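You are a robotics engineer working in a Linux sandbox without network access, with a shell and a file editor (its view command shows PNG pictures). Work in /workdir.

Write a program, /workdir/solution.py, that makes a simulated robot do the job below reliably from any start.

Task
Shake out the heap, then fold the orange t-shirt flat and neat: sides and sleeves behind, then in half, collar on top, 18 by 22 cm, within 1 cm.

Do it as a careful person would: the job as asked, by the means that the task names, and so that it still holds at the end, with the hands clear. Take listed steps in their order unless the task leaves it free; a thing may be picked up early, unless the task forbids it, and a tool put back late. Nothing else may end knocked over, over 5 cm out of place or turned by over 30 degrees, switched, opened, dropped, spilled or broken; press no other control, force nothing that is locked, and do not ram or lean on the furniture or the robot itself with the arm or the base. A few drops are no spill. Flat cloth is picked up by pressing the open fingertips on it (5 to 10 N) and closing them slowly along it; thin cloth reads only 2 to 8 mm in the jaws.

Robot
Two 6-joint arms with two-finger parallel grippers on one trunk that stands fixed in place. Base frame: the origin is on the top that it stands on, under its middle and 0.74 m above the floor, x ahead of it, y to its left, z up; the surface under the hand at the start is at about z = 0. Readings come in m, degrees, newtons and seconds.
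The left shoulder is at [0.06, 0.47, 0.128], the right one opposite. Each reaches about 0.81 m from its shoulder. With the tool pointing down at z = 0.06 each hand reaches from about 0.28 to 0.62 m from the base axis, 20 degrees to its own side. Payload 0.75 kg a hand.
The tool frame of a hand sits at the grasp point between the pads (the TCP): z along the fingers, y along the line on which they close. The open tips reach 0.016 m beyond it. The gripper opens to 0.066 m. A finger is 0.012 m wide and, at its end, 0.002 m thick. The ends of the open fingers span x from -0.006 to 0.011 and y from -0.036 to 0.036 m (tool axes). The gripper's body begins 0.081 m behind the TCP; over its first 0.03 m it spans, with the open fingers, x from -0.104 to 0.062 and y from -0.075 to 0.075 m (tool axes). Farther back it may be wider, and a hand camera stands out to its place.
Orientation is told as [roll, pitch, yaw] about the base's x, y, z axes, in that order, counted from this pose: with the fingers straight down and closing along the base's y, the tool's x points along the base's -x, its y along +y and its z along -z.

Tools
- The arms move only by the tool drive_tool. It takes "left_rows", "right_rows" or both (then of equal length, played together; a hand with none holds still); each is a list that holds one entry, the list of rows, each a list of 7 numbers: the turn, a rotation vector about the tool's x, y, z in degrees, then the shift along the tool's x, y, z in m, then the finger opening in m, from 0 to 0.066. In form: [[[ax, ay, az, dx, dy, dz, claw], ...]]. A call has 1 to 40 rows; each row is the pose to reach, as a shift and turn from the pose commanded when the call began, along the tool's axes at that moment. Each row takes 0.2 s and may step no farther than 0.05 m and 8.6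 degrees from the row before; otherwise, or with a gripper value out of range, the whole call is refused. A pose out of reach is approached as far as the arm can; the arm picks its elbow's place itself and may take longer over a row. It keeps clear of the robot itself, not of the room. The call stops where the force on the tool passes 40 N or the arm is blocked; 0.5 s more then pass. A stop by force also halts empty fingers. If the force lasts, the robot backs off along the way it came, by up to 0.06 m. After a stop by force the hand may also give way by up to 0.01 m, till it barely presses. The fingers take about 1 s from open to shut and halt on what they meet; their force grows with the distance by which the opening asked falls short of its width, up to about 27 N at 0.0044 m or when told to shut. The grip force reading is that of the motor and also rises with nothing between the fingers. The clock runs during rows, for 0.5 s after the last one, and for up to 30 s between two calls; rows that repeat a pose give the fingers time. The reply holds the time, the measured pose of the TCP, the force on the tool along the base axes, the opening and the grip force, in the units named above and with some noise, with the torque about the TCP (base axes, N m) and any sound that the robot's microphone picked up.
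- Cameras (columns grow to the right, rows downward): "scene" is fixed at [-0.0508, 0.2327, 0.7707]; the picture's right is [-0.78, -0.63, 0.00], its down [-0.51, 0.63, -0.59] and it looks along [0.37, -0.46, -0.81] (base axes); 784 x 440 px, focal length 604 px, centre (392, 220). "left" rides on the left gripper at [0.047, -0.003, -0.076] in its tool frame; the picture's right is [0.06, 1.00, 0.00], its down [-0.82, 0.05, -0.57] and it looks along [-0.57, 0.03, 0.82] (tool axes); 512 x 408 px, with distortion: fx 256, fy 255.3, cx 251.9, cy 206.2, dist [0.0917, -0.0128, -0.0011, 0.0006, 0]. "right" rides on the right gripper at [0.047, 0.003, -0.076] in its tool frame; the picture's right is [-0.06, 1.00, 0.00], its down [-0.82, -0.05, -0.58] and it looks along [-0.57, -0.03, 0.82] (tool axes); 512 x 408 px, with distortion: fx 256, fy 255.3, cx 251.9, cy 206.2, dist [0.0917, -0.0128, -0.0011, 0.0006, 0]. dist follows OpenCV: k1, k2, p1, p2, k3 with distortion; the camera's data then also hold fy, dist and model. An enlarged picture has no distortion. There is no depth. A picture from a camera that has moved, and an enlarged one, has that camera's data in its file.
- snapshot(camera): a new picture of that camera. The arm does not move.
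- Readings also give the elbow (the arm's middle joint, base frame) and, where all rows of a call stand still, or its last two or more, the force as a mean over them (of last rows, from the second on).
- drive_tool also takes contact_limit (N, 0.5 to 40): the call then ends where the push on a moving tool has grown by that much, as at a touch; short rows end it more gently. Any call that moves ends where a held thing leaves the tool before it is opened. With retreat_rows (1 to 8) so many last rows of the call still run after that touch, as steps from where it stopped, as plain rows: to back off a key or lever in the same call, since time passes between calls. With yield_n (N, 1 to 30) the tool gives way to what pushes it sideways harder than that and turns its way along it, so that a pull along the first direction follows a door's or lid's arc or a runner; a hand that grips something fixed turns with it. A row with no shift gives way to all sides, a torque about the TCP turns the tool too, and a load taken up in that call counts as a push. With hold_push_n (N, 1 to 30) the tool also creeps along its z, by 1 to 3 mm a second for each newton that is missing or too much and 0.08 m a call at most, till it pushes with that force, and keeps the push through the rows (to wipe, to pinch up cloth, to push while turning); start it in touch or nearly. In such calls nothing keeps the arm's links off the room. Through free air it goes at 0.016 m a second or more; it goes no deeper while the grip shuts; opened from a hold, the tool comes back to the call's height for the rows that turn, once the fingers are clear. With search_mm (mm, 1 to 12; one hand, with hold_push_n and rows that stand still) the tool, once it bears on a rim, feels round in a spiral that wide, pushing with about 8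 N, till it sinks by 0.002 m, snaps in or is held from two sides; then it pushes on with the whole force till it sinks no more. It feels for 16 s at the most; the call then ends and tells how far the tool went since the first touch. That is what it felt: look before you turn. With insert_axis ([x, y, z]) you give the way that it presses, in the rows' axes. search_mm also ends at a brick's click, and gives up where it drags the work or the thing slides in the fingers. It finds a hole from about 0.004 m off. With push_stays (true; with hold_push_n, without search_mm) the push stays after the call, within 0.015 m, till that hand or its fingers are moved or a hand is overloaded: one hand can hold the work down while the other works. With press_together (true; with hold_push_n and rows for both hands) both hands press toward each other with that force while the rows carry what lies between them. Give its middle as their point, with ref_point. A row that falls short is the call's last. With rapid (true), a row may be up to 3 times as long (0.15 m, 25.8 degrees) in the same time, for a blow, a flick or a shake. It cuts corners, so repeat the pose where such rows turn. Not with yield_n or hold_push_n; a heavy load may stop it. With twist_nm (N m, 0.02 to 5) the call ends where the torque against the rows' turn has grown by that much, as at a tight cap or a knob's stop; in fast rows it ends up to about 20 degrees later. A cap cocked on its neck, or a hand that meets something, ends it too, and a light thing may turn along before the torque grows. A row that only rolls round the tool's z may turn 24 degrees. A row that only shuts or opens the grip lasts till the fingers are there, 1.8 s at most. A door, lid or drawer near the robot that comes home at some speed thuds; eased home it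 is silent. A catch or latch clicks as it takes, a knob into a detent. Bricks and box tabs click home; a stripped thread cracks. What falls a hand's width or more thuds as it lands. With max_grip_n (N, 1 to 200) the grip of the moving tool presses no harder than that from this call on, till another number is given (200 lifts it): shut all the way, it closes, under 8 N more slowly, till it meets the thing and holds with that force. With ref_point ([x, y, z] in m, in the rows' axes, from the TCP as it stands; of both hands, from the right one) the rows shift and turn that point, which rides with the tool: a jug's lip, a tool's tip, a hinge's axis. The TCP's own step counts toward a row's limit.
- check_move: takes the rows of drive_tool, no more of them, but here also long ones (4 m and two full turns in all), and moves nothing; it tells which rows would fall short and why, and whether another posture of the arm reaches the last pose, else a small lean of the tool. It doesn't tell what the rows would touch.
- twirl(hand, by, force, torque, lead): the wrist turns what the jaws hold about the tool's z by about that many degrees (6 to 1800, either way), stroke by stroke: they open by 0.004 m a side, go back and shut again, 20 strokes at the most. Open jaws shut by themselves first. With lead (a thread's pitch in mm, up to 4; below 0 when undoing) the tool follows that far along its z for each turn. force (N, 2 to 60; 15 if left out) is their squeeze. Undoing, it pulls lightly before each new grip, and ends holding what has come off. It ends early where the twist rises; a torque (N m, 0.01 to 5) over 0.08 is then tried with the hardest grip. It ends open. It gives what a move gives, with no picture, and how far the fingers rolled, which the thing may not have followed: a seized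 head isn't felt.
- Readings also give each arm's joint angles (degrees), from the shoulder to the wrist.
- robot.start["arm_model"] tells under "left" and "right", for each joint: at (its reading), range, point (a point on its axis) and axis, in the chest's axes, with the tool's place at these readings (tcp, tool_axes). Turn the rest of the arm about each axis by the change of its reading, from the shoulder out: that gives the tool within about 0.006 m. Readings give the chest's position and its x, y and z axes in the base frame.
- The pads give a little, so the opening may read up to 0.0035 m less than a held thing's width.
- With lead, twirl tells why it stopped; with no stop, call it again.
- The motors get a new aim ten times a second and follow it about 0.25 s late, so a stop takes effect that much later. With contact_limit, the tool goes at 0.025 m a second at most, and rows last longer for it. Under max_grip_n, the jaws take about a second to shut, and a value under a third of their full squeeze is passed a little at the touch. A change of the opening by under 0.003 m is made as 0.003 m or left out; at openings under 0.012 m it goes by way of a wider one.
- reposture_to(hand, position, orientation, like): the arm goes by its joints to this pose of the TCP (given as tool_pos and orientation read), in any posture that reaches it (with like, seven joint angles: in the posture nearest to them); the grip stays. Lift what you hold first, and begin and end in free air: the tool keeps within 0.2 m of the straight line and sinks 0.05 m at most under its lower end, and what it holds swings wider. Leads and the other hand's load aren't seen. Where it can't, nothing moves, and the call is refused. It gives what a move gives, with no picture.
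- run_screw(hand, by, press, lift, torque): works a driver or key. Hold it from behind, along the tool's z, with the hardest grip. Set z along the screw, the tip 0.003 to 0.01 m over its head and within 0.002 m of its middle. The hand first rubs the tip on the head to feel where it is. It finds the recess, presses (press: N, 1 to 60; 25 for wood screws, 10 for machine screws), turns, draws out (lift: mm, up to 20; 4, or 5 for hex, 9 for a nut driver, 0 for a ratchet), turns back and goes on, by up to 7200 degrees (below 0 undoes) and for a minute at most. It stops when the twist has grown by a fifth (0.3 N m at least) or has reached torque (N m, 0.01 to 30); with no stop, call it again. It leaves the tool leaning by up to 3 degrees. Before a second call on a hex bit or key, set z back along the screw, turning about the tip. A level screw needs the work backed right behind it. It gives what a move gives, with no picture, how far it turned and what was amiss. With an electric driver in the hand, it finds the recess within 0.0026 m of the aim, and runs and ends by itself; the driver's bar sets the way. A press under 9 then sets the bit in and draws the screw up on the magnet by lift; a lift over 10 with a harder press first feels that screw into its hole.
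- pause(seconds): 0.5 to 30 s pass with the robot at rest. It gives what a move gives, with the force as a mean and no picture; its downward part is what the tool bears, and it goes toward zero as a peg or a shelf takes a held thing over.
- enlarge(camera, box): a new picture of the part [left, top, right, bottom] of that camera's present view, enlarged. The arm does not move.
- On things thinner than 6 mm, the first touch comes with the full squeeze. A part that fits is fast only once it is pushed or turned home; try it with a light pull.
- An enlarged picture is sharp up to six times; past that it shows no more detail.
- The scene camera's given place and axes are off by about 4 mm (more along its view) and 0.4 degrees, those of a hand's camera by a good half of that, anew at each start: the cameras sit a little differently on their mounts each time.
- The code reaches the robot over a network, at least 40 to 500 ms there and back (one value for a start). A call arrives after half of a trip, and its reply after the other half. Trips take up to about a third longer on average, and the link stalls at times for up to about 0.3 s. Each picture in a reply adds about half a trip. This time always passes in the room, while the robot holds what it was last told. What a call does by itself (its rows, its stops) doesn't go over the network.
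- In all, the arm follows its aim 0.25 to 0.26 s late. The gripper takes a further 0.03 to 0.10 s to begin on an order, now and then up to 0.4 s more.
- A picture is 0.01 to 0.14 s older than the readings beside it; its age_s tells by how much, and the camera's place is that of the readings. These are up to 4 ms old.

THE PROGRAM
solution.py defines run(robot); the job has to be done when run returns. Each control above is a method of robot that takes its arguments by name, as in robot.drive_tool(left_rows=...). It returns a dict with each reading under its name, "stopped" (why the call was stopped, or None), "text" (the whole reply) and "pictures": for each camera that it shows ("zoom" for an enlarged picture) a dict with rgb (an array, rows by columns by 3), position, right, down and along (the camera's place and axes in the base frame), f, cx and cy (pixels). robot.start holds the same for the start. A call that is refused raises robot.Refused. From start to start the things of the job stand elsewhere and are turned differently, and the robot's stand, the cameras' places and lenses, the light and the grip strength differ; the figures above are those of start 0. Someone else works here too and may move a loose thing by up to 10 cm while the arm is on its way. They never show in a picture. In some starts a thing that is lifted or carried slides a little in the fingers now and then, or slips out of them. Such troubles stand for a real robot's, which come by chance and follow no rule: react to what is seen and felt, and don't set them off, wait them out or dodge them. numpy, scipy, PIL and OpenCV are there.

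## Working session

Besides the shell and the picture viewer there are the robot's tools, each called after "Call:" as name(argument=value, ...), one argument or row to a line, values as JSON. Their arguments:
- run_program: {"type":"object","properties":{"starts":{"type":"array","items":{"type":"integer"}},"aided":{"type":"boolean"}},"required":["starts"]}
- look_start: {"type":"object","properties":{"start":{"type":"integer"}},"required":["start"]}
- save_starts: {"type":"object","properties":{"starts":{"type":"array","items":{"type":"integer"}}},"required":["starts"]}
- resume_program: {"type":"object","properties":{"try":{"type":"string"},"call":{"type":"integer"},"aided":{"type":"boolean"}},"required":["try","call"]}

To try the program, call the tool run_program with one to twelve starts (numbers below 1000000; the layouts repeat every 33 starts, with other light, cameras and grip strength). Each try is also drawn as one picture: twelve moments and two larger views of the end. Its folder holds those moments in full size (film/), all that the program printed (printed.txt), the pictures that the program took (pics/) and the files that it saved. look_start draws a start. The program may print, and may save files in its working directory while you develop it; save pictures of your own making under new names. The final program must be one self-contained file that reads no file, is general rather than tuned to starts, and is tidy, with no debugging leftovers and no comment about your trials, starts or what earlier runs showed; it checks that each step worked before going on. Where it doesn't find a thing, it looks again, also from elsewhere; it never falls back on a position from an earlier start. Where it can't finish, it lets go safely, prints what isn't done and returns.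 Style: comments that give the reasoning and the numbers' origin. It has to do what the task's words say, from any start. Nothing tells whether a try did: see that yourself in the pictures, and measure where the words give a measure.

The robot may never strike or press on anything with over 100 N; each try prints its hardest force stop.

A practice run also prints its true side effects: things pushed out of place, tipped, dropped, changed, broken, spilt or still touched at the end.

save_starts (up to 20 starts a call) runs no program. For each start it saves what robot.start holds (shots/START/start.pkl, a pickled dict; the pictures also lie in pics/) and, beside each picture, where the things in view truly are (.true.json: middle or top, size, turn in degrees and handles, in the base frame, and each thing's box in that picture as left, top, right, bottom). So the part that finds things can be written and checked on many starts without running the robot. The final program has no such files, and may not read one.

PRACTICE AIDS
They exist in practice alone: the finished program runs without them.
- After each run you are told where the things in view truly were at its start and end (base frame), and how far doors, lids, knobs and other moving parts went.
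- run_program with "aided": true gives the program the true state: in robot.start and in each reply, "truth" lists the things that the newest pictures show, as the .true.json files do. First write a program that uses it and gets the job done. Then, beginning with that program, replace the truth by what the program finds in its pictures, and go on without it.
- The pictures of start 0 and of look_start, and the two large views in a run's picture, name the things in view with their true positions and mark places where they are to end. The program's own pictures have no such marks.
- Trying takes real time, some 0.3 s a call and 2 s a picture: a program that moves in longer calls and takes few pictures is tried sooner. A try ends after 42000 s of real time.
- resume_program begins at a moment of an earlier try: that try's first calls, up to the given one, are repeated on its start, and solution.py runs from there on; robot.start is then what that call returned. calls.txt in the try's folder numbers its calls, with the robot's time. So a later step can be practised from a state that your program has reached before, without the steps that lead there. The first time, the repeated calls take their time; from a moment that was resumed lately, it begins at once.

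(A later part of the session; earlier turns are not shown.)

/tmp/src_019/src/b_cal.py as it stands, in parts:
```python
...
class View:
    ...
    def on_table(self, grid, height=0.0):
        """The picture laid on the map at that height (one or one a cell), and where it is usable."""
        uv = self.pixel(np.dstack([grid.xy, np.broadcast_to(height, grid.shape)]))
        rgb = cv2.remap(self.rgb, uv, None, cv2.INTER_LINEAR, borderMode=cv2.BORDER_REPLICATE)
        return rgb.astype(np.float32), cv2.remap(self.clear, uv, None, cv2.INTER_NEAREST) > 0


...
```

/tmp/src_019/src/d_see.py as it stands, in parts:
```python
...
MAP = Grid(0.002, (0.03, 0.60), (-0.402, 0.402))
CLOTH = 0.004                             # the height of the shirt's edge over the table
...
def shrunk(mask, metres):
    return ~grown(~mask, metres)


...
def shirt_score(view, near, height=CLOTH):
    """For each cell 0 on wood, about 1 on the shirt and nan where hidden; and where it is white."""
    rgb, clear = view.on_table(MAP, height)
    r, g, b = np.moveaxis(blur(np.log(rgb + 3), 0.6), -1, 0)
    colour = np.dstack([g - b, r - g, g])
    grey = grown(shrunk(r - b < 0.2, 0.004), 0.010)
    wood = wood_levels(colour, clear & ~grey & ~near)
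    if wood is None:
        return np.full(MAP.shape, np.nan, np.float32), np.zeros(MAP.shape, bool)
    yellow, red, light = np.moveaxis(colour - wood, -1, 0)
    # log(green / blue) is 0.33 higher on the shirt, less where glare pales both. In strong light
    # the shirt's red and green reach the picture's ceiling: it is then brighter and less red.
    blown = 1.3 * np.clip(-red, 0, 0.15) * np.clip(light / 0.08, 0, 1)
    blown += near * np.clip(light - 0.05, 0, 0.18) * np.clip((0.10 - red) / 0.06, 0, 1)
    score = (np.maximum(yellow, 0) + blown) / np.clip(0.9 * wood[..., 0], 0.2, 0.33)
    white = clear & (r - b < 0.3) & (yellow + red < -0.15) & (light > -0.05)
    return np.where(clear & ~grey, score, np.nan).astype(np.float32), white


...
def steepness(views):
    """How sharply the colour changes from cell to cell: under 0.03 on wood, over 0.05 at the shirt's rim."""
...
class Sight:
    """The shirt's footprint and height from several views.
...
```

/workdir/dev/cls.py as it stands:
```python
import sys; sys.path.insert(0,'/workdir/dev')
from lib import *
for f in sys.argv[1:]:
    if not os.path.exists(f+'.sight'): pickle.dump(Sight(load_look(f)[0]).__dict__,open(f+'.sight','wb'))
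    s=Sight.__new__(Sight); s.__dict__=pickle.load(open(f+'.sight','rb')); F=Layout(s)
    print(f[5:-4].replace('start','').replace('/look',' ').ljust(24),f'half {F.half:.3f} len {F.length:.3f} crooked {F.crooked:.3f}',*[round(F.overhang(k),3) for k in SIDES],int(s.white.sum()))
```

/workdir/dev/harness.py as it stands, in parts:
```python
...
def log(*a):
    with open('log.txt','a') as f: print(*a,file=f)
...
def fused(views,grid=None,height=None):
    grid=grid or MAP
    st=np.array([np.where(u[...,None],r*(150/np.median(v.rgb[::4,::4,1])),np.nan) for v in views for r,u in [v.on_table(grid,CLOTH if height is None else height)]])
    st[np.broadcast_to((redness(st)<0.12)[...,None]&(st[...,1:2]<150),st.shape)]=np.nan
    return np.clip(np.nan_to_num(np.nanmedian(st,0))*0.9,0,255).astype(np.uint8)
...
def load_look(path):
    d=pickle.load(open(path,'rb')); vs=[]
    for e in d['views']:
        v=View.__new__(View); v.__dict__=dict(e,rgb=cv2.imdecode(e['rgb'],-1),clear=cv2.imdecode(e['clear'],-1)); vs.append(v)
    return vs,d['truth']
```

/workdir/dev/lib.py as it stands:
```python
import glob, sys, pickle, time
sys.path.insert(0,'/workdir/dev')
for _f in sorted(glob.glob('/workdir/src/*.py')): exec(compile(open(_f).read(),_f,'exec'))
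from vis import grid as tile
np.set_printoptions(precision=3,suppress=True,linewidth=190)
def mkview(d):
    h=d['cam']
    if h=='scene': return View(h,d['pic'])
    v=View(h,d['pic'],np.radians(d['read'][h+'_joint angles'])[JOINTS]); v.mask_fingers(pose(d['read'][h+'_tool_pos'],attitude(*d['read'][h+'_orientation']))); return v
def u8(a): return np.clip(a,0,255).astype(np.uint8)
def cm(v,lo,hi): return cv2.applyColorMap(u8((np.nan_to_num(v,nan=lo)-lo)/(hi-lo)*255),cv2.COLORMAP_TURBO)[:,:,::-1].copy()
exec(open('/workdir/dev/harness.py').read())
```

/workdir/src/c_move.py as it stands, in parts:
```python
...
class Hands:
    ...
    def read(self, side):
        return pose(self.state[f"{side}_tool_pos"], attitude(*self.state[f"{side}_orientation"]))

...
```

View /tmp/m.png

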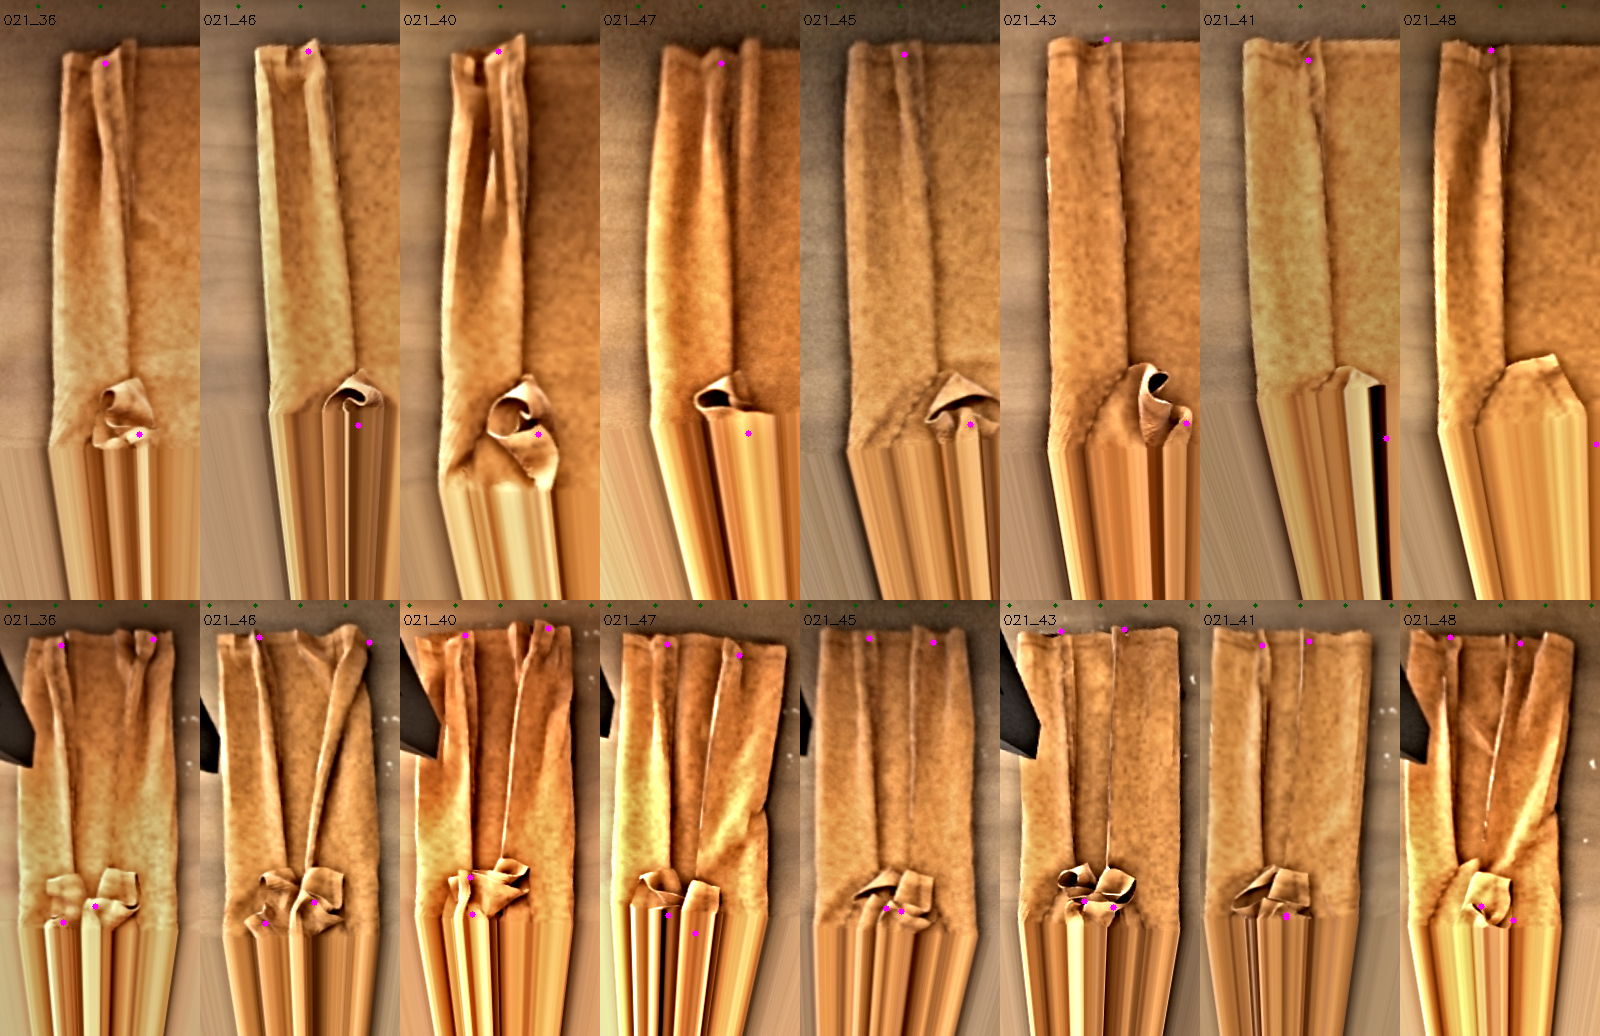

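```bash
cd /workdir; python3 - <<'EOF'
import glob,re
for d in sorted(glob.glob('runs/0[12][0189]_start*')):
    if d[5:8] not in ('018','019','020','021'): continue
    t=open(d+'/log.txt').read(); i=t.find('STEP open_collar')
    if i<0: continue
    j=t.find('PINCH',i); seg=t[i:j+60]
    c=re.findall(r'#\d+ drive_tool rows=(\d+) (\{.*?\}).*\n +l tips \[(.*?)\] off.*F \[(.*?)\] w (\S+) .*\n +r tips \[(.*?)\] off.*F \[(.*?)\] w (\S+) ',seg)
    k=next(a for a,x in enumerate(c) if 'max_grip' in x[1])
    z=lambda x:(float(x[2].split()[2]),float(x[5].split()[2])); F=lambda x:(float(x[3].split(',')[2]),float(x[6].split(',')[2]))
    print(d[5:].replace('start',''),'z %.1f %.1f'%z(c[k]),'dF %.1f %.1f'%tuple(a-b for a,b in zip(F(c[k-1]),F(c[k-2]))),'w %.1f %.1f'%(float(c[-1][4])*1e3,float(c[-1][7])*1e3),end=' | ')
EOF
echo; python3 dev/cls.py runs/021_start37/look071*.pkl runs/021_start37/look096*.pkl 2>&1 | tail -4; grep -h "^STEP" runs/021_start37/log.txt | cut -c1-120
rm -f /tmp/m.png; cat > /tmp/w.py <<'EOF'
import sys; sys.path.insert(0,'/workdir/dev')
from lib import *
ims=[]
for f in sys.argv[1:]:
    vs,t=load_look(f); s=Sight(vs); im=fused(vs).copy(); im[s.mask&~shrunk(s.mask,0.002)]=(0,0,255); ims.append(im[:,66:336]); ims.append(cm(s.score,0,1.2)[:,66:336]); st=cm(steepness(vs),0,0.1); st[s.near&~shrunk(s.near,0.002)]=255; ims.append(st[:,66:336])
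    for k in (0,2,5): ims.append(u8(vs[k].on_table(MAP,CLOTH)[0])[:,66:336])
tile(ims,6)
EOF
python3 /tmp/w.py runs/021_start38/look*sidel.pkl runs/021_start38/look*half.pkl runs/021_start38/look*end.pkl
```

```text
019_12 z 6.4 6.6 dF 1.3 3.5 w 2.3 2.3 | 019_13 z 7.3 6.9 dF 3.4 1.4 w 2.2 2.7 | 019_14 z 7.8 7.3 dF 2.9 1.7 w 1.9 2.7 | 019_15 z 7.3 6.5 dF 3.7 2.0 w 1.9 2.5 | 019_16 z 6.2 6.7 dF 0.2 -0.3 w 2.1 2.1 | 019_17 z 6.3 7.1 dF 2.4 3.4 w 2.2 1.9 | 019_18 z 6.7 6.6 dF 1.6 2.8 w 1.9 2.7 | 019_19 z 8.1 6.5 dF 3.6 1.2 w 2.3 2.3 | 019_20 z 6.2 6.0 dF 0.4 0.2 w 2.4 3.0 | 019_21 z 6.3 4.6 dF 1.4 0.6 w 2.2 2.4 | 019_22 z 5.3 5.1 dF -0.6 1.5 w 2.3 2.5 | 019_23 z 7.3 7.4 dF 3.2 2.9 w 3.5 2.5 | 020_24 z 6.6 6.6 dF 2.1 3.0 w 2.0 2.4 | 020_25 z 6.3 6.2 dF 0.1 3.3 w 2.4 2.2 | 020_26 z 6.1 8.0 dF 1.3 4.0 w 1.9 2.2 | 020_27 z 6.5 7.3 dF 2.3 3.6 w 3.1 2.8 | 020_28 z 6.7 6.3 dF 2.1 1.5 w 2.3 2.1 | 020_29 z 5.7 8.5 dF 2.2 4.5 w 1.9 2.9 | 020_30 z 5.6 6.7 dF 1.1 1.8 w 2.2 2.8 | 020_31 z 6.8 6.6 dF 2.7 1.7 w 2.2 2.2 | 020_33 z 5.6 6.3 dF 1.7 1.2 w 2.1 1.8 | 020_34 z 5.8 7.5 dF 2.3 1.6 w 2.2 2.2 | 020_35 z 8.0 6.7 dF 1.8 1.7 w 2.3 2.3 | 020_44 z 5.8 6.4 dF 1.3 2.2 w 2.3 2.3 | 021_36 z 7.8 7.4 dF 3.0 3.9 w 2.2 2.3 | 021_37 z 7.8 6.8 dF 4.3 2.3 w 3.6 2.1 | 021_38 z 6.9 5.6 dF 3.2 0.6 w 3.0 3.2 | 021_39 z 6.5 5.5 dF 4.3 0.5 w 2.3 2.9 | 021_40 z 7.1 7.9 dF 2.0 4.0 w 2.3 2.7 | 021_41 z 5.5 6.8 dF 1.2 2.2 w 2.1 2.3 | 021_42 z 7.3 5.6 dF 4.1 -0.1 w 2.0 2.3 | 021_43 z 7.0 6.8 dF 2.3 3.1 w 2.2 2.9 | 021_45 z 6.9 6.7 dF 1.0 2.2 w 2.3 2.3 | 021_46 z 6.9 7.8 dF 1.3 3.0 w 2.0 3.0 | 021_47 z 7.8 5.5 dF 4.2 0.4 w 2.6 2.2 | 021_48 z 7.3 6.6 dF 2.1 1.9 w 2.1 1.9 | 
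021_37 071_shake_out     half 0.162 len 0.327 crooked 0.039 0.032 0.11 0
021_37 096_open_collar   half 0.158 len 0.321 crooked 0.003 0.084 0.094 0
STEP shake_out half 0.073 len 0.232 crooked 0.037 at [ 0.369 -0.091] turn 50.2 over 0.011 0.003 size [0.149 0.221] white
STEP open_collar half 0.156 len 0.303 crooked 0.004 at [ 0.535 -0.015] turn 8.3 over 0.075 0.087 size [0.404 0.297] whit
STEP shake_out half 0.162 len 0.327 crooked 0.039 at [0.412 0.088] turn -2.3 over 0.032 0.11 size [0.374 0.331] white 0 
STEP open_collar half 0.158 len 0.321 crooked 0.003 at [0.563 0.01 ] turn -0.4 over 0.084 0.094 size [0.413 0.319] white
STEP shake_out half 0.158 len 0.250 crooked 0.035 at [0.396 0.02 ] turn -2.2 over 0.074 0.091 size [0.418 0.246] white 0
STEP open_collar half 0.157 len 0.284 crooked 0.003 at [0.512 0.019] turn 9.9 over 0.074 0.061 size [0.392 0.266] white 
STEP fail half 0.166 len 0.229 crooked 0.079 at [0.314 0.033] turn 9.0 over 0.085 0.032 size [0.403 0.233] white 0 rect 
```

View /tmp/m.png

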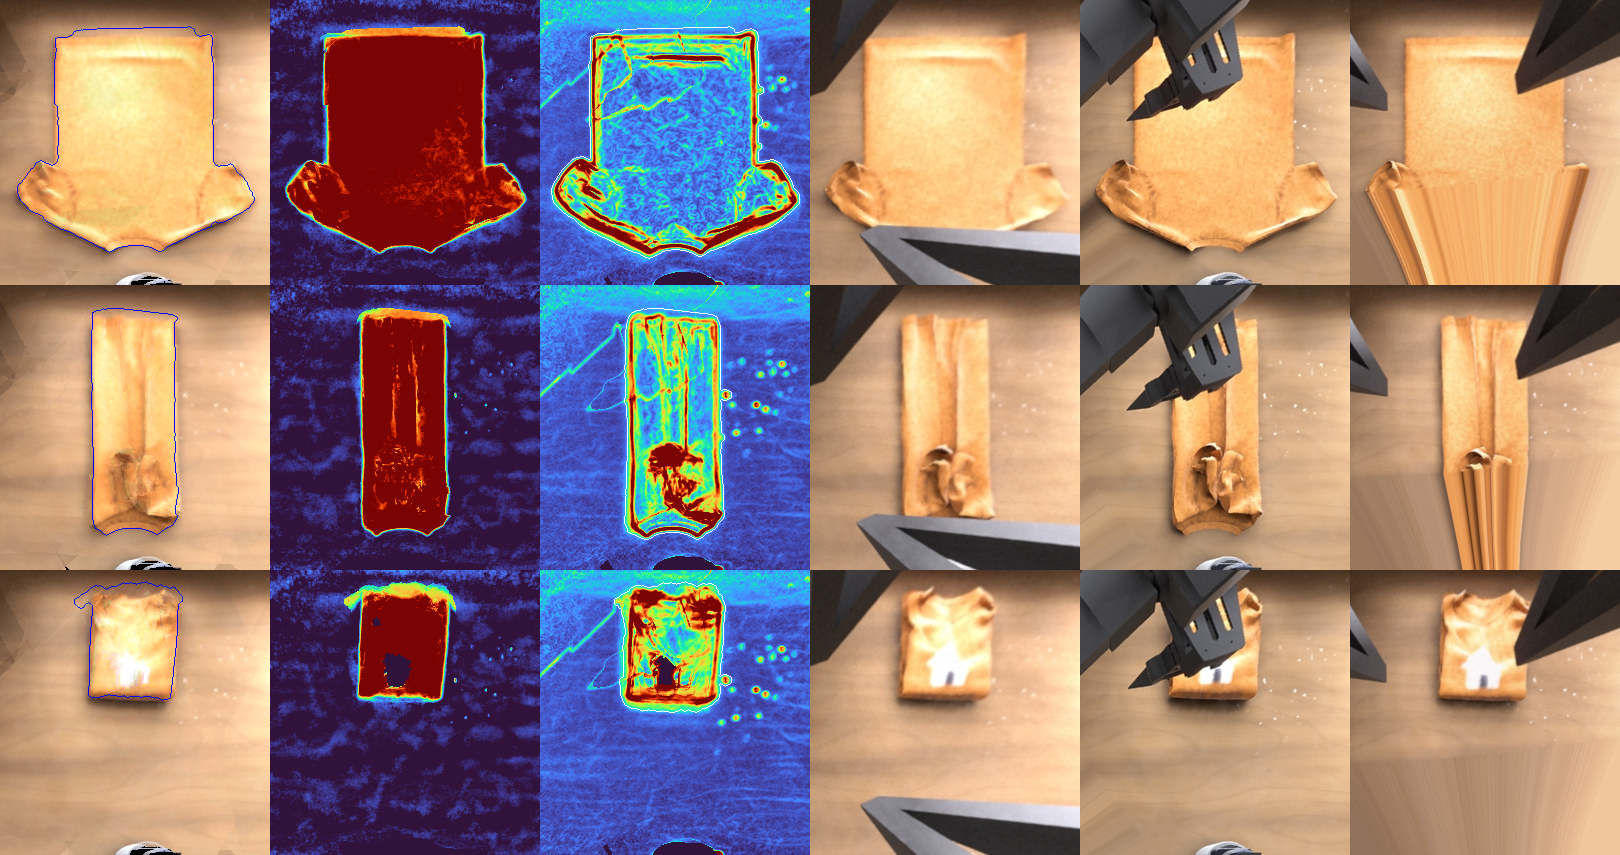

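```bash
cd /workdir; cat dev/segcmp.py; cp src/d_see.py /tmp/old_d_see.py; python3 - <<'EOF'
def sub(path, old, new):
    s=open(path).read(); assert s.count(old)==1,(path,old,s.count(old)); open(path,'w').write(s.replace(old,new))
sub('src/d_see.py','''    blown += near * np.clip(light - 0.05, 0, 0.18) * np.clip((0.10 - red) / 0.06, 0, 1)
''','''    blown += near * np.clip(light - 0.05, 0, 0.18) * np.clip((0.10 - red) / 0.06, 0, 1)
    blown *= np.clip((np.exp(r) - 225) / 20, 0, 1)
''')
EOF
cat > /tmp/ceil.py <<'EOF'
import sys; sys.path.insert(0,'/workdir/dev')
from lib import *
for f in sorted(glob.glob('runs/02[01]*/look*sidel.pkl')):
    vs,_=load_look(f); print(f[5:17],[int(np.percentile(vs[k].rgb[...,0],99.9)) for k in (0,1,2)],end=' ')
vs,_=load_look(glob.glob('runs/021_start38/look*sidel.pkl')[0]); print()
for v in vs: print(v.on_table(MAP,CLOTH)[0][22:44:3,201,0].astype(int))
EOF
python3 /tmp/ceil.py; (python3 dev/segcmp.py /tmp/old_d_see.py runs/021*/look*{sidel,end}.pkl runs/021_start38/look*half.pkl > /tmp/c1.txt 2>&1 &  python3 dev/segcmp.py /tmp/old_d_see.py runs/020*/look*{sidel,end}.pkl runs/019*/look*sidel.pkl > /tmp/c2.txt 2>&1; wait); cat /tmp/c1.txt /tmp/c2.txt | cut -c1-150
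```

```text
import sys; sys.path.insert(0,'/workdir/dev')
from lib import *
# segcmp.py old_source files...: the looks whose masks differ most
New=Sight; relief=lambda v:np.zeros(MAP.shape); g=dict(globals()); exec(open(sys.argv[1]).read(),g); g['relief']=relief; Old=g['Sight']; R=[]; D=[]
for f in sys.argv[2:]:
    vs,t=load_look(f); a,b=Old(vs),New(vs); d=opened(a.mask^b.mask,0.002).sum()
    if t:
        for m in t[0]['corners']:
            if m[2]<0.012: D.append([float(MAP.at((lambda sd:(sd-0.5*np.sign(sd))*2)(ndimage.distance_transform_edt(s.mask)-ndimage.distance_transform_edt(~s.mask)),np.array(m[:2])[None])[0]) for s in (a,b)])
    im=fused(vs).copy()
    for m,c in ((b.near,(90,90,90)),(a.mask,(255,0,0)),(b.mask,(0,0,255))):
        for k in cv2.findContours(m.astype(np.uint8),cv2.RETR_EXTERNAL,cv2.CHAIN_APPROX_NONE)[0]: im[k[:,0,1],k[:,0,0]]=c
    im=im[:,66:336].copy(); cv2.putText(im,f[5:-4].replace('start','').replace('look','')+f' {d}',(3,280),0,0.4,(0,0,0)); R.append((d,im))
R.sort(key=lambda r:-r[0]); tile([r[1] for r in R[:12]],6); print(len(R),np.percentile(D,[1,5,25,50,75,95,99],axis=0).T)
020_start24/ [233, 255, 255] 020_start25/ [255, 255, 255] 020_start26/ [255, 248, 255] 020_start27/ [255, 255, 255] 020_start28/ [255, 255, 255] 020_start29/ [244, 255, 255] 020_start30/ [255, 255, 255] 020_start31/ [253, 238, 255] 020_start33/ [255, 255, 255] 020_start34/ [246, 239, 253] 020_start35/ [249, 255, 255] 020_start44/ [255, 255, 255] 021_start36/ [248, 255, 255] 021_start38/ [255, 255, 255] 021_start39/ [255, 255, 255] 021_start40/ [255, 255, 255] 021_start41/ [255, 255, 255] 021_start42/ [255, 254, 255] 021_start43/ [255, 255, 255] 021_start45/ [255, 255, 225] 021_start46/ [255, 227, 255] 021_start47/ [242, 249, 235] 021_start48/ [237, 245, 255] 
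[158 177 198 216 234 251 255 251]
[168 186 209 231 250 255 255 253]
[ 45 102 105 113 235 226 147 101]
[140 152 172 187 203 228 231 233]
[173 196 219 238 254 255 254 254]
[150 174 193 212 225 251 255 253]
[165 194 214 234 245 254 254 255]
[70 59 61 64 65 62 68 69]
[174 197 222 227 117 104 101  71]
23 [[-10.941  -9.     -5.     -2.325  -0.707   4.9     8.002]
 [-11.019 -10.505  -5.434  -3.     -1.      4.05    6.163]]
34 [[-12.7    -8.665  -5.     -1.828   1.      4.703   9.001]
 [-13.9    -8.929  -5.     -2.      0.854   4.703   6.792]]
```

```bash
cd /workdir; ls; ls dev src; wc -l src/*.py; ls runs | tail -5
```

```text
dev
pics
runs
shots
solution.py
src
start0
dev:
ba0.py
ba1.py
ba2.py
base0.py
brief.sh
cls.py
corner.py
dry.py
edges.py
flap.py
halfan.py
halfgrip.py
hall.py
harness.py
height.py
hemview.py
kin.py
lib.py
mk.sh
mont.py
movedtest.py
offs.py
scores.py
segall.py
segcmp.py
steps.py
tops.py
views.py
vis.py
watch.py
x1.py
x10.py
x11.py
x2.py
x3.py
x4.py
x5.py
x6.py
x7.py
x8.py
x9.py
zoom.py

src:
a_kin.py
b_cal.py
c_move.py
d_see.py
e_eyes.py
f_shape.py
g_work.py
h_job.py
  130 src/a_kin.py
  268 src/b_cal.py
  174 src/c_move.py
  143 src/d_see.py
   49 src/e_eyes.py
  126 src/f_shape.py
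  208 src/g_work.py
  116 src/h_job.py
 1214 total
021_start43
021_start45
021_start46
021_start47
021_start48
```

```bash
cd /workdir; cat src/g_work.py
```

```text
# ---------------------------------------------------------------- the work

WIDTH, LENGTH, TOLERANCE = 0.18, 0.22, 0.01         # the packet that the task asks for
HEM_X = 0.53                              # with the hem here, both hands reach all that they have to
CREASES = (0.082, 0.082)
PRESS = -0.003                            # aimed this far into the table, the soft joints press with 5 to 10 N


def opposite(side):
    return SIDES[side == "left"]


class Folder:
    """The steps of the job. Each returns whether the hands did their part; a look then tells the result."""

    def __init__(self, hands, eyes):
        self.hands, self.eyes = hands, eyes
        self.misses = 0                         # failed attempts in a row, up to 3: each pinches lower and farther in
        self.half = None                        # half the open shirt's width

    def bite(self):
        return 0.003 * self.misses

    def pinch(self, goals, opening, slides=None, above=0.08, stand=0, stages=(0.0,)):
        """Sets the open fingertips on the cloth and shuts them. Lets go again unless all hold."""
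        hands = self.hands
        goals = {side: hands.nearest(side, T) for side, T in goals.items()}
        if len(goals) == 2 and not apart(*goals.values()):
            raise OutOfReach()
        # A leaning finger touches with its corner, 0.008 m from its middle.
        goals = {side: shifted(T, (0.008 * abs(T[2, 0]) - 0.001 * self.misses) * UP) for side, T in goals.items()}

        def over(height):
            return {side: shifted(T, height * UP) for side, T in goals.items()}

        self.eyes.go(stand)
        # One arm travels at a time, as their ways may cross.
        down = (all(hands.travel({side: T}, opening) for side, T in over(above).items())
                and hands.follow({side: [(T, opening)] for side, T in over(0.028).items()}, 0.025)
                and all(hands.home_in(over(height), opening) for height in stages))
        if down and not self.eyes.moved() and hands.shut(slides or dict.fromkeys(goals, (0.0, 0.0))):
            return True
        hands.let_go(list(goals), opening, ease=0.012)
        return False

    def carry(self, goals, paths, opening, slides=None, **options):
        """Pinches, takes the cloth along these poses and lets go. If a hand loses it, all go back."""
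        hands, count = self.hands, len(next(iter(paths.values())))
        paths = {side: [hands.nearest(side, T) for T in path] for side, path in paths.items()}
        if not self.pinch(goals, opening, slides, **options):
            return False
        starts = {side: shifted(hands.aimed(side), 0.02 * UP) for side in paths}
        for first, last in ((0, 2), (2, 4), (4, count - 1)):
            arrived = hands.follow({side: [(T, 0.0) for T in path[first:last]] for side, path in paths.items()}, 0.028)
            if not (arrived and all(hands.holds(side) for side in paths)):
                back = last - 1 if arrived else first
                hands.follow({side: [(T, 0.0) for T in path[:back][::-1] + [starts[side]]]
                              for side, path in paths.items()}, 0.028)
                hands.let_go(list(paths))
                return False
        hands.home_in({side: path[-1] for side, path in paths.items()}, 0.0)
        hands.let_go(list(paths))
        return True

    def put_down(self):
        """Lowers whatever the hands still hold, and lets go of it."""
        hands = self.hands
        shut = [side for side in SIDES if hands.opening[side] == 0]
        if shut:
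            hands.follow({side: [(shifted(hands.aimed(side), min(0.04 - tips(hands.aimed(side))[2], 0.0) * UP), 0.0)]
                          for side in shut}, 0.028)
            hands.let_go(shut)

    def shake_out(self, ends):
        """Lifts the shirt by two ends, shakes it, and draws it over the table toward the robot."""
        hands = self.hands

        def held(x, half, z, inward, forward=0.0):
            return {side: (grip((x, SIGN[side] * half), z, (0, -SIGN[side]), (forward, -SIGN[side] * inward)), 0.0)
                    for side in SIDES}

        def along(stops, *pace, **options):
            arrived = hands.follow({side: [stop[side] for stop in stops] for side in SIDES}, *pace, **options)
            return arrived and all(hands.holds(side) for side in SIDES)

        for lean in (15, 22, 29, 36):
            goals = {side: grip(xy - self.bite() * out, PRESS, -out, -lean * out) for side, (xy, out) in ends.items()}
            if apart(*goals.values()):
                break
        if not self.pinch(goals, 0.045, above=0.13):
            return False
        raised = {side: (shifted(hands.aimed(side), 0.10 * UP), 0.0) for side in SIDES}
        shakes = [held(x, 0.23, z, 50) for x, z in [(0.38, 0.41), (0.28, 0.46)] * 2 + [(0.34, 0.44)]]
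        done = (along([raised, held(0.30, 0.17, 0.30, 30), held(0.32, 0.23, 0.45, 50)], 0.045)
                and along(shakes, 0.125, 25, rapid=True)
                and along([held(0.55, 0.235, 0.36, 35, 20), held(0.54, 0.235, 0.29, 30, 10), held(0.46, 0.235, 0.19, 20),
                           held(0.28, 0.235, 0.025, 15)], 0.035))
        if not done:
            along([held(0.30, 0.235, 0.03, 15)], 0.035)
        hands.let_go(SIDES, 0.045)
        return done

    def open_collar(self, shirt, seams):
        """Turns back the shoulders, which have fallen onto the body, by pinching just above the body."""
        goals, paths = {}, {}
        for side, u in seams.items():
            k, inward = SIGN[side], -SIGN[side] * shirt.v
            a, b = shirt.xy(u + 0.022, k * 0.105), shirt.xy(0.395, k * 0.11)
            goals[side] = grip(a, 0.0042, inward, 20 * inward - 5 * shirt.u)
            paths[side] = swing(a, b, 0.08, 0.018, inward, [20 * inward] * 2)
        return self.carry(goals, paths, 0.046, stages=(0.006, 0.0))

    def draw(self, grips, targets, height):
        """Lifts cloth a little and draws it to the targets. A grip is a spot, facing, lean and slide."""
        goals, paths, slides = {}, {}, {}
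        for side, (a, facing, lean, slides[side]) in grips.items():
            goals[side], a = grip(a, PRESS, facing, lean), a + slides[side]
            paths[side] = [grip(a + t * (targets[side] - a), 0.015 + share * (height - 0.015), facing, lean)
                           for t, share in ((0, 0.3), (0, 1), (0.2, 1), (0.45, 0.8), (0.75, 0.45), (0.9, 0.18), (1, 0))]
        return self.carry(goals, paths, 0.036, slides)

    def spread_sleeves(self, shirt):
        """Draws the cuffs apart, which takes out the pleat that is left between them."""
        grips, targets = {}, {}
        for side in SIDES:
            k, (u, v) = SIGN[side], shirt.cuff(side)
            grips[side] = shirt.xy(u - 0.012, k * (v - 0.012 - self.bite())), -shirt.u, np.zeros(2), -0.01 * k * shirt.v
            targets[side] = shirt.xy(0.315, k * min(v + 0.015, 0.228))
        return self.draw(grips, targets, 0.06)

    def hem_grip(self, shirt, side):
        """At a corner of the hem the jaws close across the side, leaning so that the hand clears the wall."""
        k, edge = SIGN[side], shirt.edge(side, 0.025)
        spot = shirt.xy(shirt.hem(k * (edge - 0.015)) + 0.016, k * (edge - 0.005 - self.bite()))
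        return spot, -shirt.u, -22 * shirt.u, -0.012 * k * shirt.v

    @staticmethod
    def homeward(shirt, places, way):
        """Where places (u, v) belong with the hem at HEM_X, moved along way till none is pushed back."""
        targets = {side: np.array([HEM_X - u, v]) for side, (u, v) in places.items()}
        lack = max((shirt.xy(*places[side]) - targets[side]) @ way for side in SIDES) + 0.004
        # Nearer than 0.115 m, the collar would meet the trunk's foot.
        room = (min(target[0] for target in targets.values()) - 0.115) / max(-way[0], 1e-3)
        return {side: target + max(min(lack, room), 0.0) * way for side, target in targets.items()}

    def pull_hem(self, shirt):
        grips = {side: self.hem_grip(shirt, side) for side in SIDES}
        places = {side: shirt.uv(spot + 0.7 * slide) for side, (spot, _, _, slide) in grips.items()}
        return self.draw(grips, self.homeward(shirt, places, -shirt.u), 0.03)

    def pull_shoulders(self, shirt):
        grips, places = {}, {}
        for side in SIDES:
            k = SIGN[side]
            v = min(0.15, shirt.edge(side, 0.33) - 0.02)
            u, facing = shirt.top(k * v) - 0.008 - self.bite(), unit(0.47 * shirt.u - k * shirt.v)
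            grips[side] = shirt.xy(u, k * v), facing, 15 * facing, -0.008 * shirt.u
            places[side] = max(u - 0.008, 0.378), k * (v + 0.004)
        return self.draw(grips, self.homeward(shirt, places, shirt.u), 0.06)

    def fold_side(self, shirt, side):
        """Turns one side over with both hands: the near one at the hem, the far one at the cuff."""
        hem_crease, top_crease = CREASES
        if shirt.half > 0.145:
            self.half = shirt.half
        else:
            # The second crease makes up for what the first is off by.
            shirt.align(side, self.half)
            first = [np.median(shirt.edge(opposite(side), np.linspace(*span, 15))) for span in ((0.02, 0.14), (0.22, 0.36))]
            hem_crease -= np.clip(0.6 * (first[0] - hem_crease + 0.002), -0.008, 0.015)
            top_crease -= np.clip(0.8 * (first[1] - top_crease + 0.002), -0.012, 0.015)
        other, k, inward = opposite(side), SIGN[side], -SIGN[side] * shirt.v

        spot, facing, lean, slide = self.hem_grip(shirt, side)
        u, v = shirt.uv(spot) * [1, k]
        b = shirt.xy(u, k * (2 * hem_crease - v + 0.038))
        goals, slides = {side: grip(spot, PRESS, facing, lean)}, {side: slide}
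        paths = {side: swing(spot + slide, b, 0.043, 0.018, facing, [lean, lean])}

        angle = np.radians(50)
        out, into = np.array([-np.cos(angle), np.sin(angle)]), np.array([-np.sin(angle), -np.cos(angle)])
        spot = shirt.cuff(side) - (0.016 + self.bite()) * out + 0.006 * into
        u, v = spot + 0.012 * into
        a, b = shirt.xy(*spot * [1, k]), shirt.xy(u, k * (2 * top_crease - v + 0.044))
        facing, slides[other] = shirt.xy(*out * [1, k]) - shirt.origin, 0.008 * (shirt.xy(*into * [1, k]) - shirt.origin)
        for lean in (25, 30, 35, 40, 45, 50):
            goals[other] = grip(a, PRESS, facing, lean * facing)
            q = self.hands.arms[other].reach(goals[other])
            if q is not None and gap(self.hands.arms[other].true_pose(q), goals[other])[1] < 1:
                break
        paths[other] = swing(a + slides[other], b, 0.65 * (v - top_crease), 0.024, facing,
                             [lean * facing, -15 * inward], -k * 90)
        return self.carry(goals, paths, 0.036, slides, stand=1)

    def fold_half(self, strip):
        """Turns the collar's half over onto the hem's."""
        edges = {side: np.median(strip.edge(side, np.linspace(0.36, 0.39, 7))) for side in SIDES}
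        half, goals, paths = sum(edges.values()) / 2 - 0.02 - self.bite(), {}, {}
        for side in SIDES:
            k, inward = SIGN[side], -SIGN[side] * strip.v
            v = k * (edges[side] - 0.02 - self.bite())
            u = strip.top(v) - 0.02 - self.bite()
            a, b = strip.xy(u, v), strip.xy(2 * LENGTH + 0.011 - (u - 0.027), k * half)
            goals[side] = grip(a, PRESS + 0.003, inward, 28 * inward)
            paths[side] = swing(a, b, 0.095, 0.04, inward, [28 * inward] * 2)
        return self.carry(goals, paths, 0.054, dict.fromkeys(SIDES, -0.008 * strip.u))
```

```bash
cd /workdir; cat src/h_job.py; cat dev/x11.py; cat dev/mk.sh
```

```text
# ---------------------------------------------------------------- the job

class Job:
    """Looks, does the step that the shirt's shape calls for, and looks again."""

    def __init__(self, hands, eyes):
        self.hands, self.eyes, self.folder = hands, eyes, Folder(hands, eyes)
        self.shakes = 0
        self.made = []                          # the steps made since the last shake
        self.astray = False                     # whether the last step was out of reach

    def do(self):
        """Returns the folded shirt's layout. Eight steps get there; the rest are for mending."""
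        folder, failures = self.folder, 0
        for _ in range(24):
            sight = self.eyes.look()
            step = self.choose(sight)
            if step is None:
                return Layout(sight)
            try:
                self.astray, worked = False, step[0](*step[1:])
            except OutOfReach:
                folder.put_down()
                self.astray, worked = True, False
            failures = 0 if worked else failures + 1
            folder.misses = min(failures, 3)
            if failures == 6:
                break
            if worked and step[0] == folder.shake_out:
                self.shakes, self.made = self.shakes + 1, []
            elif worked:
                self.made.append(step[0])
        raise Unfinished(f"the shirt is not folded; the step '{step[0].__name__}' was as far as it got")

    def choose(self, sight):
        folder = self.folder
        if self.shakes == 0:
            return folder.shake_out, far_ends(sight)
        shirt = Layout(sight)
        if folder.fold_half in self.made:
            return None
        if shirt.crooked < 0.02 and shirt.length > 0.37 and self.astray:
            return self.toward_place(shirt) or (folder.pull_hem, shirt)
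        if shirt.crooked < 0.015 and 0.148 < shirt.half < 0.17:
            step = self.for_open(shirt)
            if step:
                return step
        elif shirt.crooked < 0.02 and shirt.length > 0.37 and shirt.half < 0.14:
            # A sleeve stands out by 0.07 m or more, the shoulder of a folded side by less than 0.04.
            side = max(SIDES, key=shirt.overhang)
            if shirt.half > 0.105 and shirt.overhang(side) > 0.05:
                return folder.fold_side, shirt, side
            if shirt.half <= 0.105 and shirt.overhang(side) < 0.06:
                return folder.fold_half, shirt
        if self.shakes > 2:
            raise Unfinished("the shirt does not open flat, so it is not folded")
        return folder.shake_out, far_ends(sight, (-0.7, 1.0))

    def for_open(self, shirt):
        folder = self.folder
        if shirt.length < 0.335:
            seams = {side: shirt.seam(side, 0.105) for side in SIDES}
            return None if None in seams.values() else (folder.open_collar, shirt, seams)
        if shirt.length < 0.37:
            return None
        if shirt.shows_front():
            raise Unfinished("the shirt lies open but face up, so it is not folded")
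        for step in (folder.spread_sleeves, folder.pull_shoulders, folder.pull_hem):
            if step not in self.made:
                return step, shirt
        if shirt.length < 0.415 and self.made[-1] == folder.pull_hem and self.made.count(folder.pull_shoulders) < 2:
            return folder.pull_shoulders, shirt
        pulls = self.made.count(folder.pull_shoulders) + self.made.count(folder.pull_hem)
        return pulls < 6 and self.toward_place(shirt) or (folder.fold_side, shirt, "left")

    def toward_place(self, shirt):
        """The pull that brings the shirt nearer to where it is folded, or None if it lies there."""
        (x, y), sideways = shirt.origin, shirt.xy(0.32, 0.0)[1]
        if x < HEM_X - 0.02:
            return self.folder.pull_hem, shirt
        if x > HEM_X + 0.02 or abs(sideways) > 0.018:
            return self.folder.pull_shoulders, shirt
        if abs(y) > 0.035:
            return self.folder.pull_hem, shirt
        return None


def report(packet):
    width, length = packet.size()
    print(f"The shirt is folded to {100 * width:.1f} by {100 * length:.1f} cm.")
    if max(abs(width - WIDTH), abs(length - LENGTH)) > TOLERANCE:
        print("Not done: that is more than 1 cm off 18 by 22 cm.")
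    if not packet.shows_front():
        print("Not done: the front with the collar is not seen on top.")


def work(job):
    robot = job.hands.robot
    try:
        for side in SIDES:
            job.hands.place(side, *job.eyes.stand(0, side))
        report(job.do())
    except (Unfinished, OutOfReach, robot.Refused) as trouble:
        print(f"Not done: {trouble}.")
    try:
        job.folder.put_down()
        job.eyes.go(0)
    except (OutOfReach, robot.Refused) as trouble:
        print(f"The hands could not be taken away: {trouble}.")


def run(robot):
    hands = Hands(robot)
    work(Job(hands, Eyes(hands)))
def run(robot):
    P,hands,eyes=setup(robot); job=Job(hands,eyes); watch(P,hands,eyes,job)
    work(job)
#!/bin/bash
# usage: mk.sh experiment.py  -> solution.py = src + harness + experiment
cd /workdir; (echo "import os; os.environ['OPENBLAS_NUM_THREADS']='1'"; cat src/*.py dev/harness.py dev/watch.py "$@") > solution.py; python3 -c "import solution"
```

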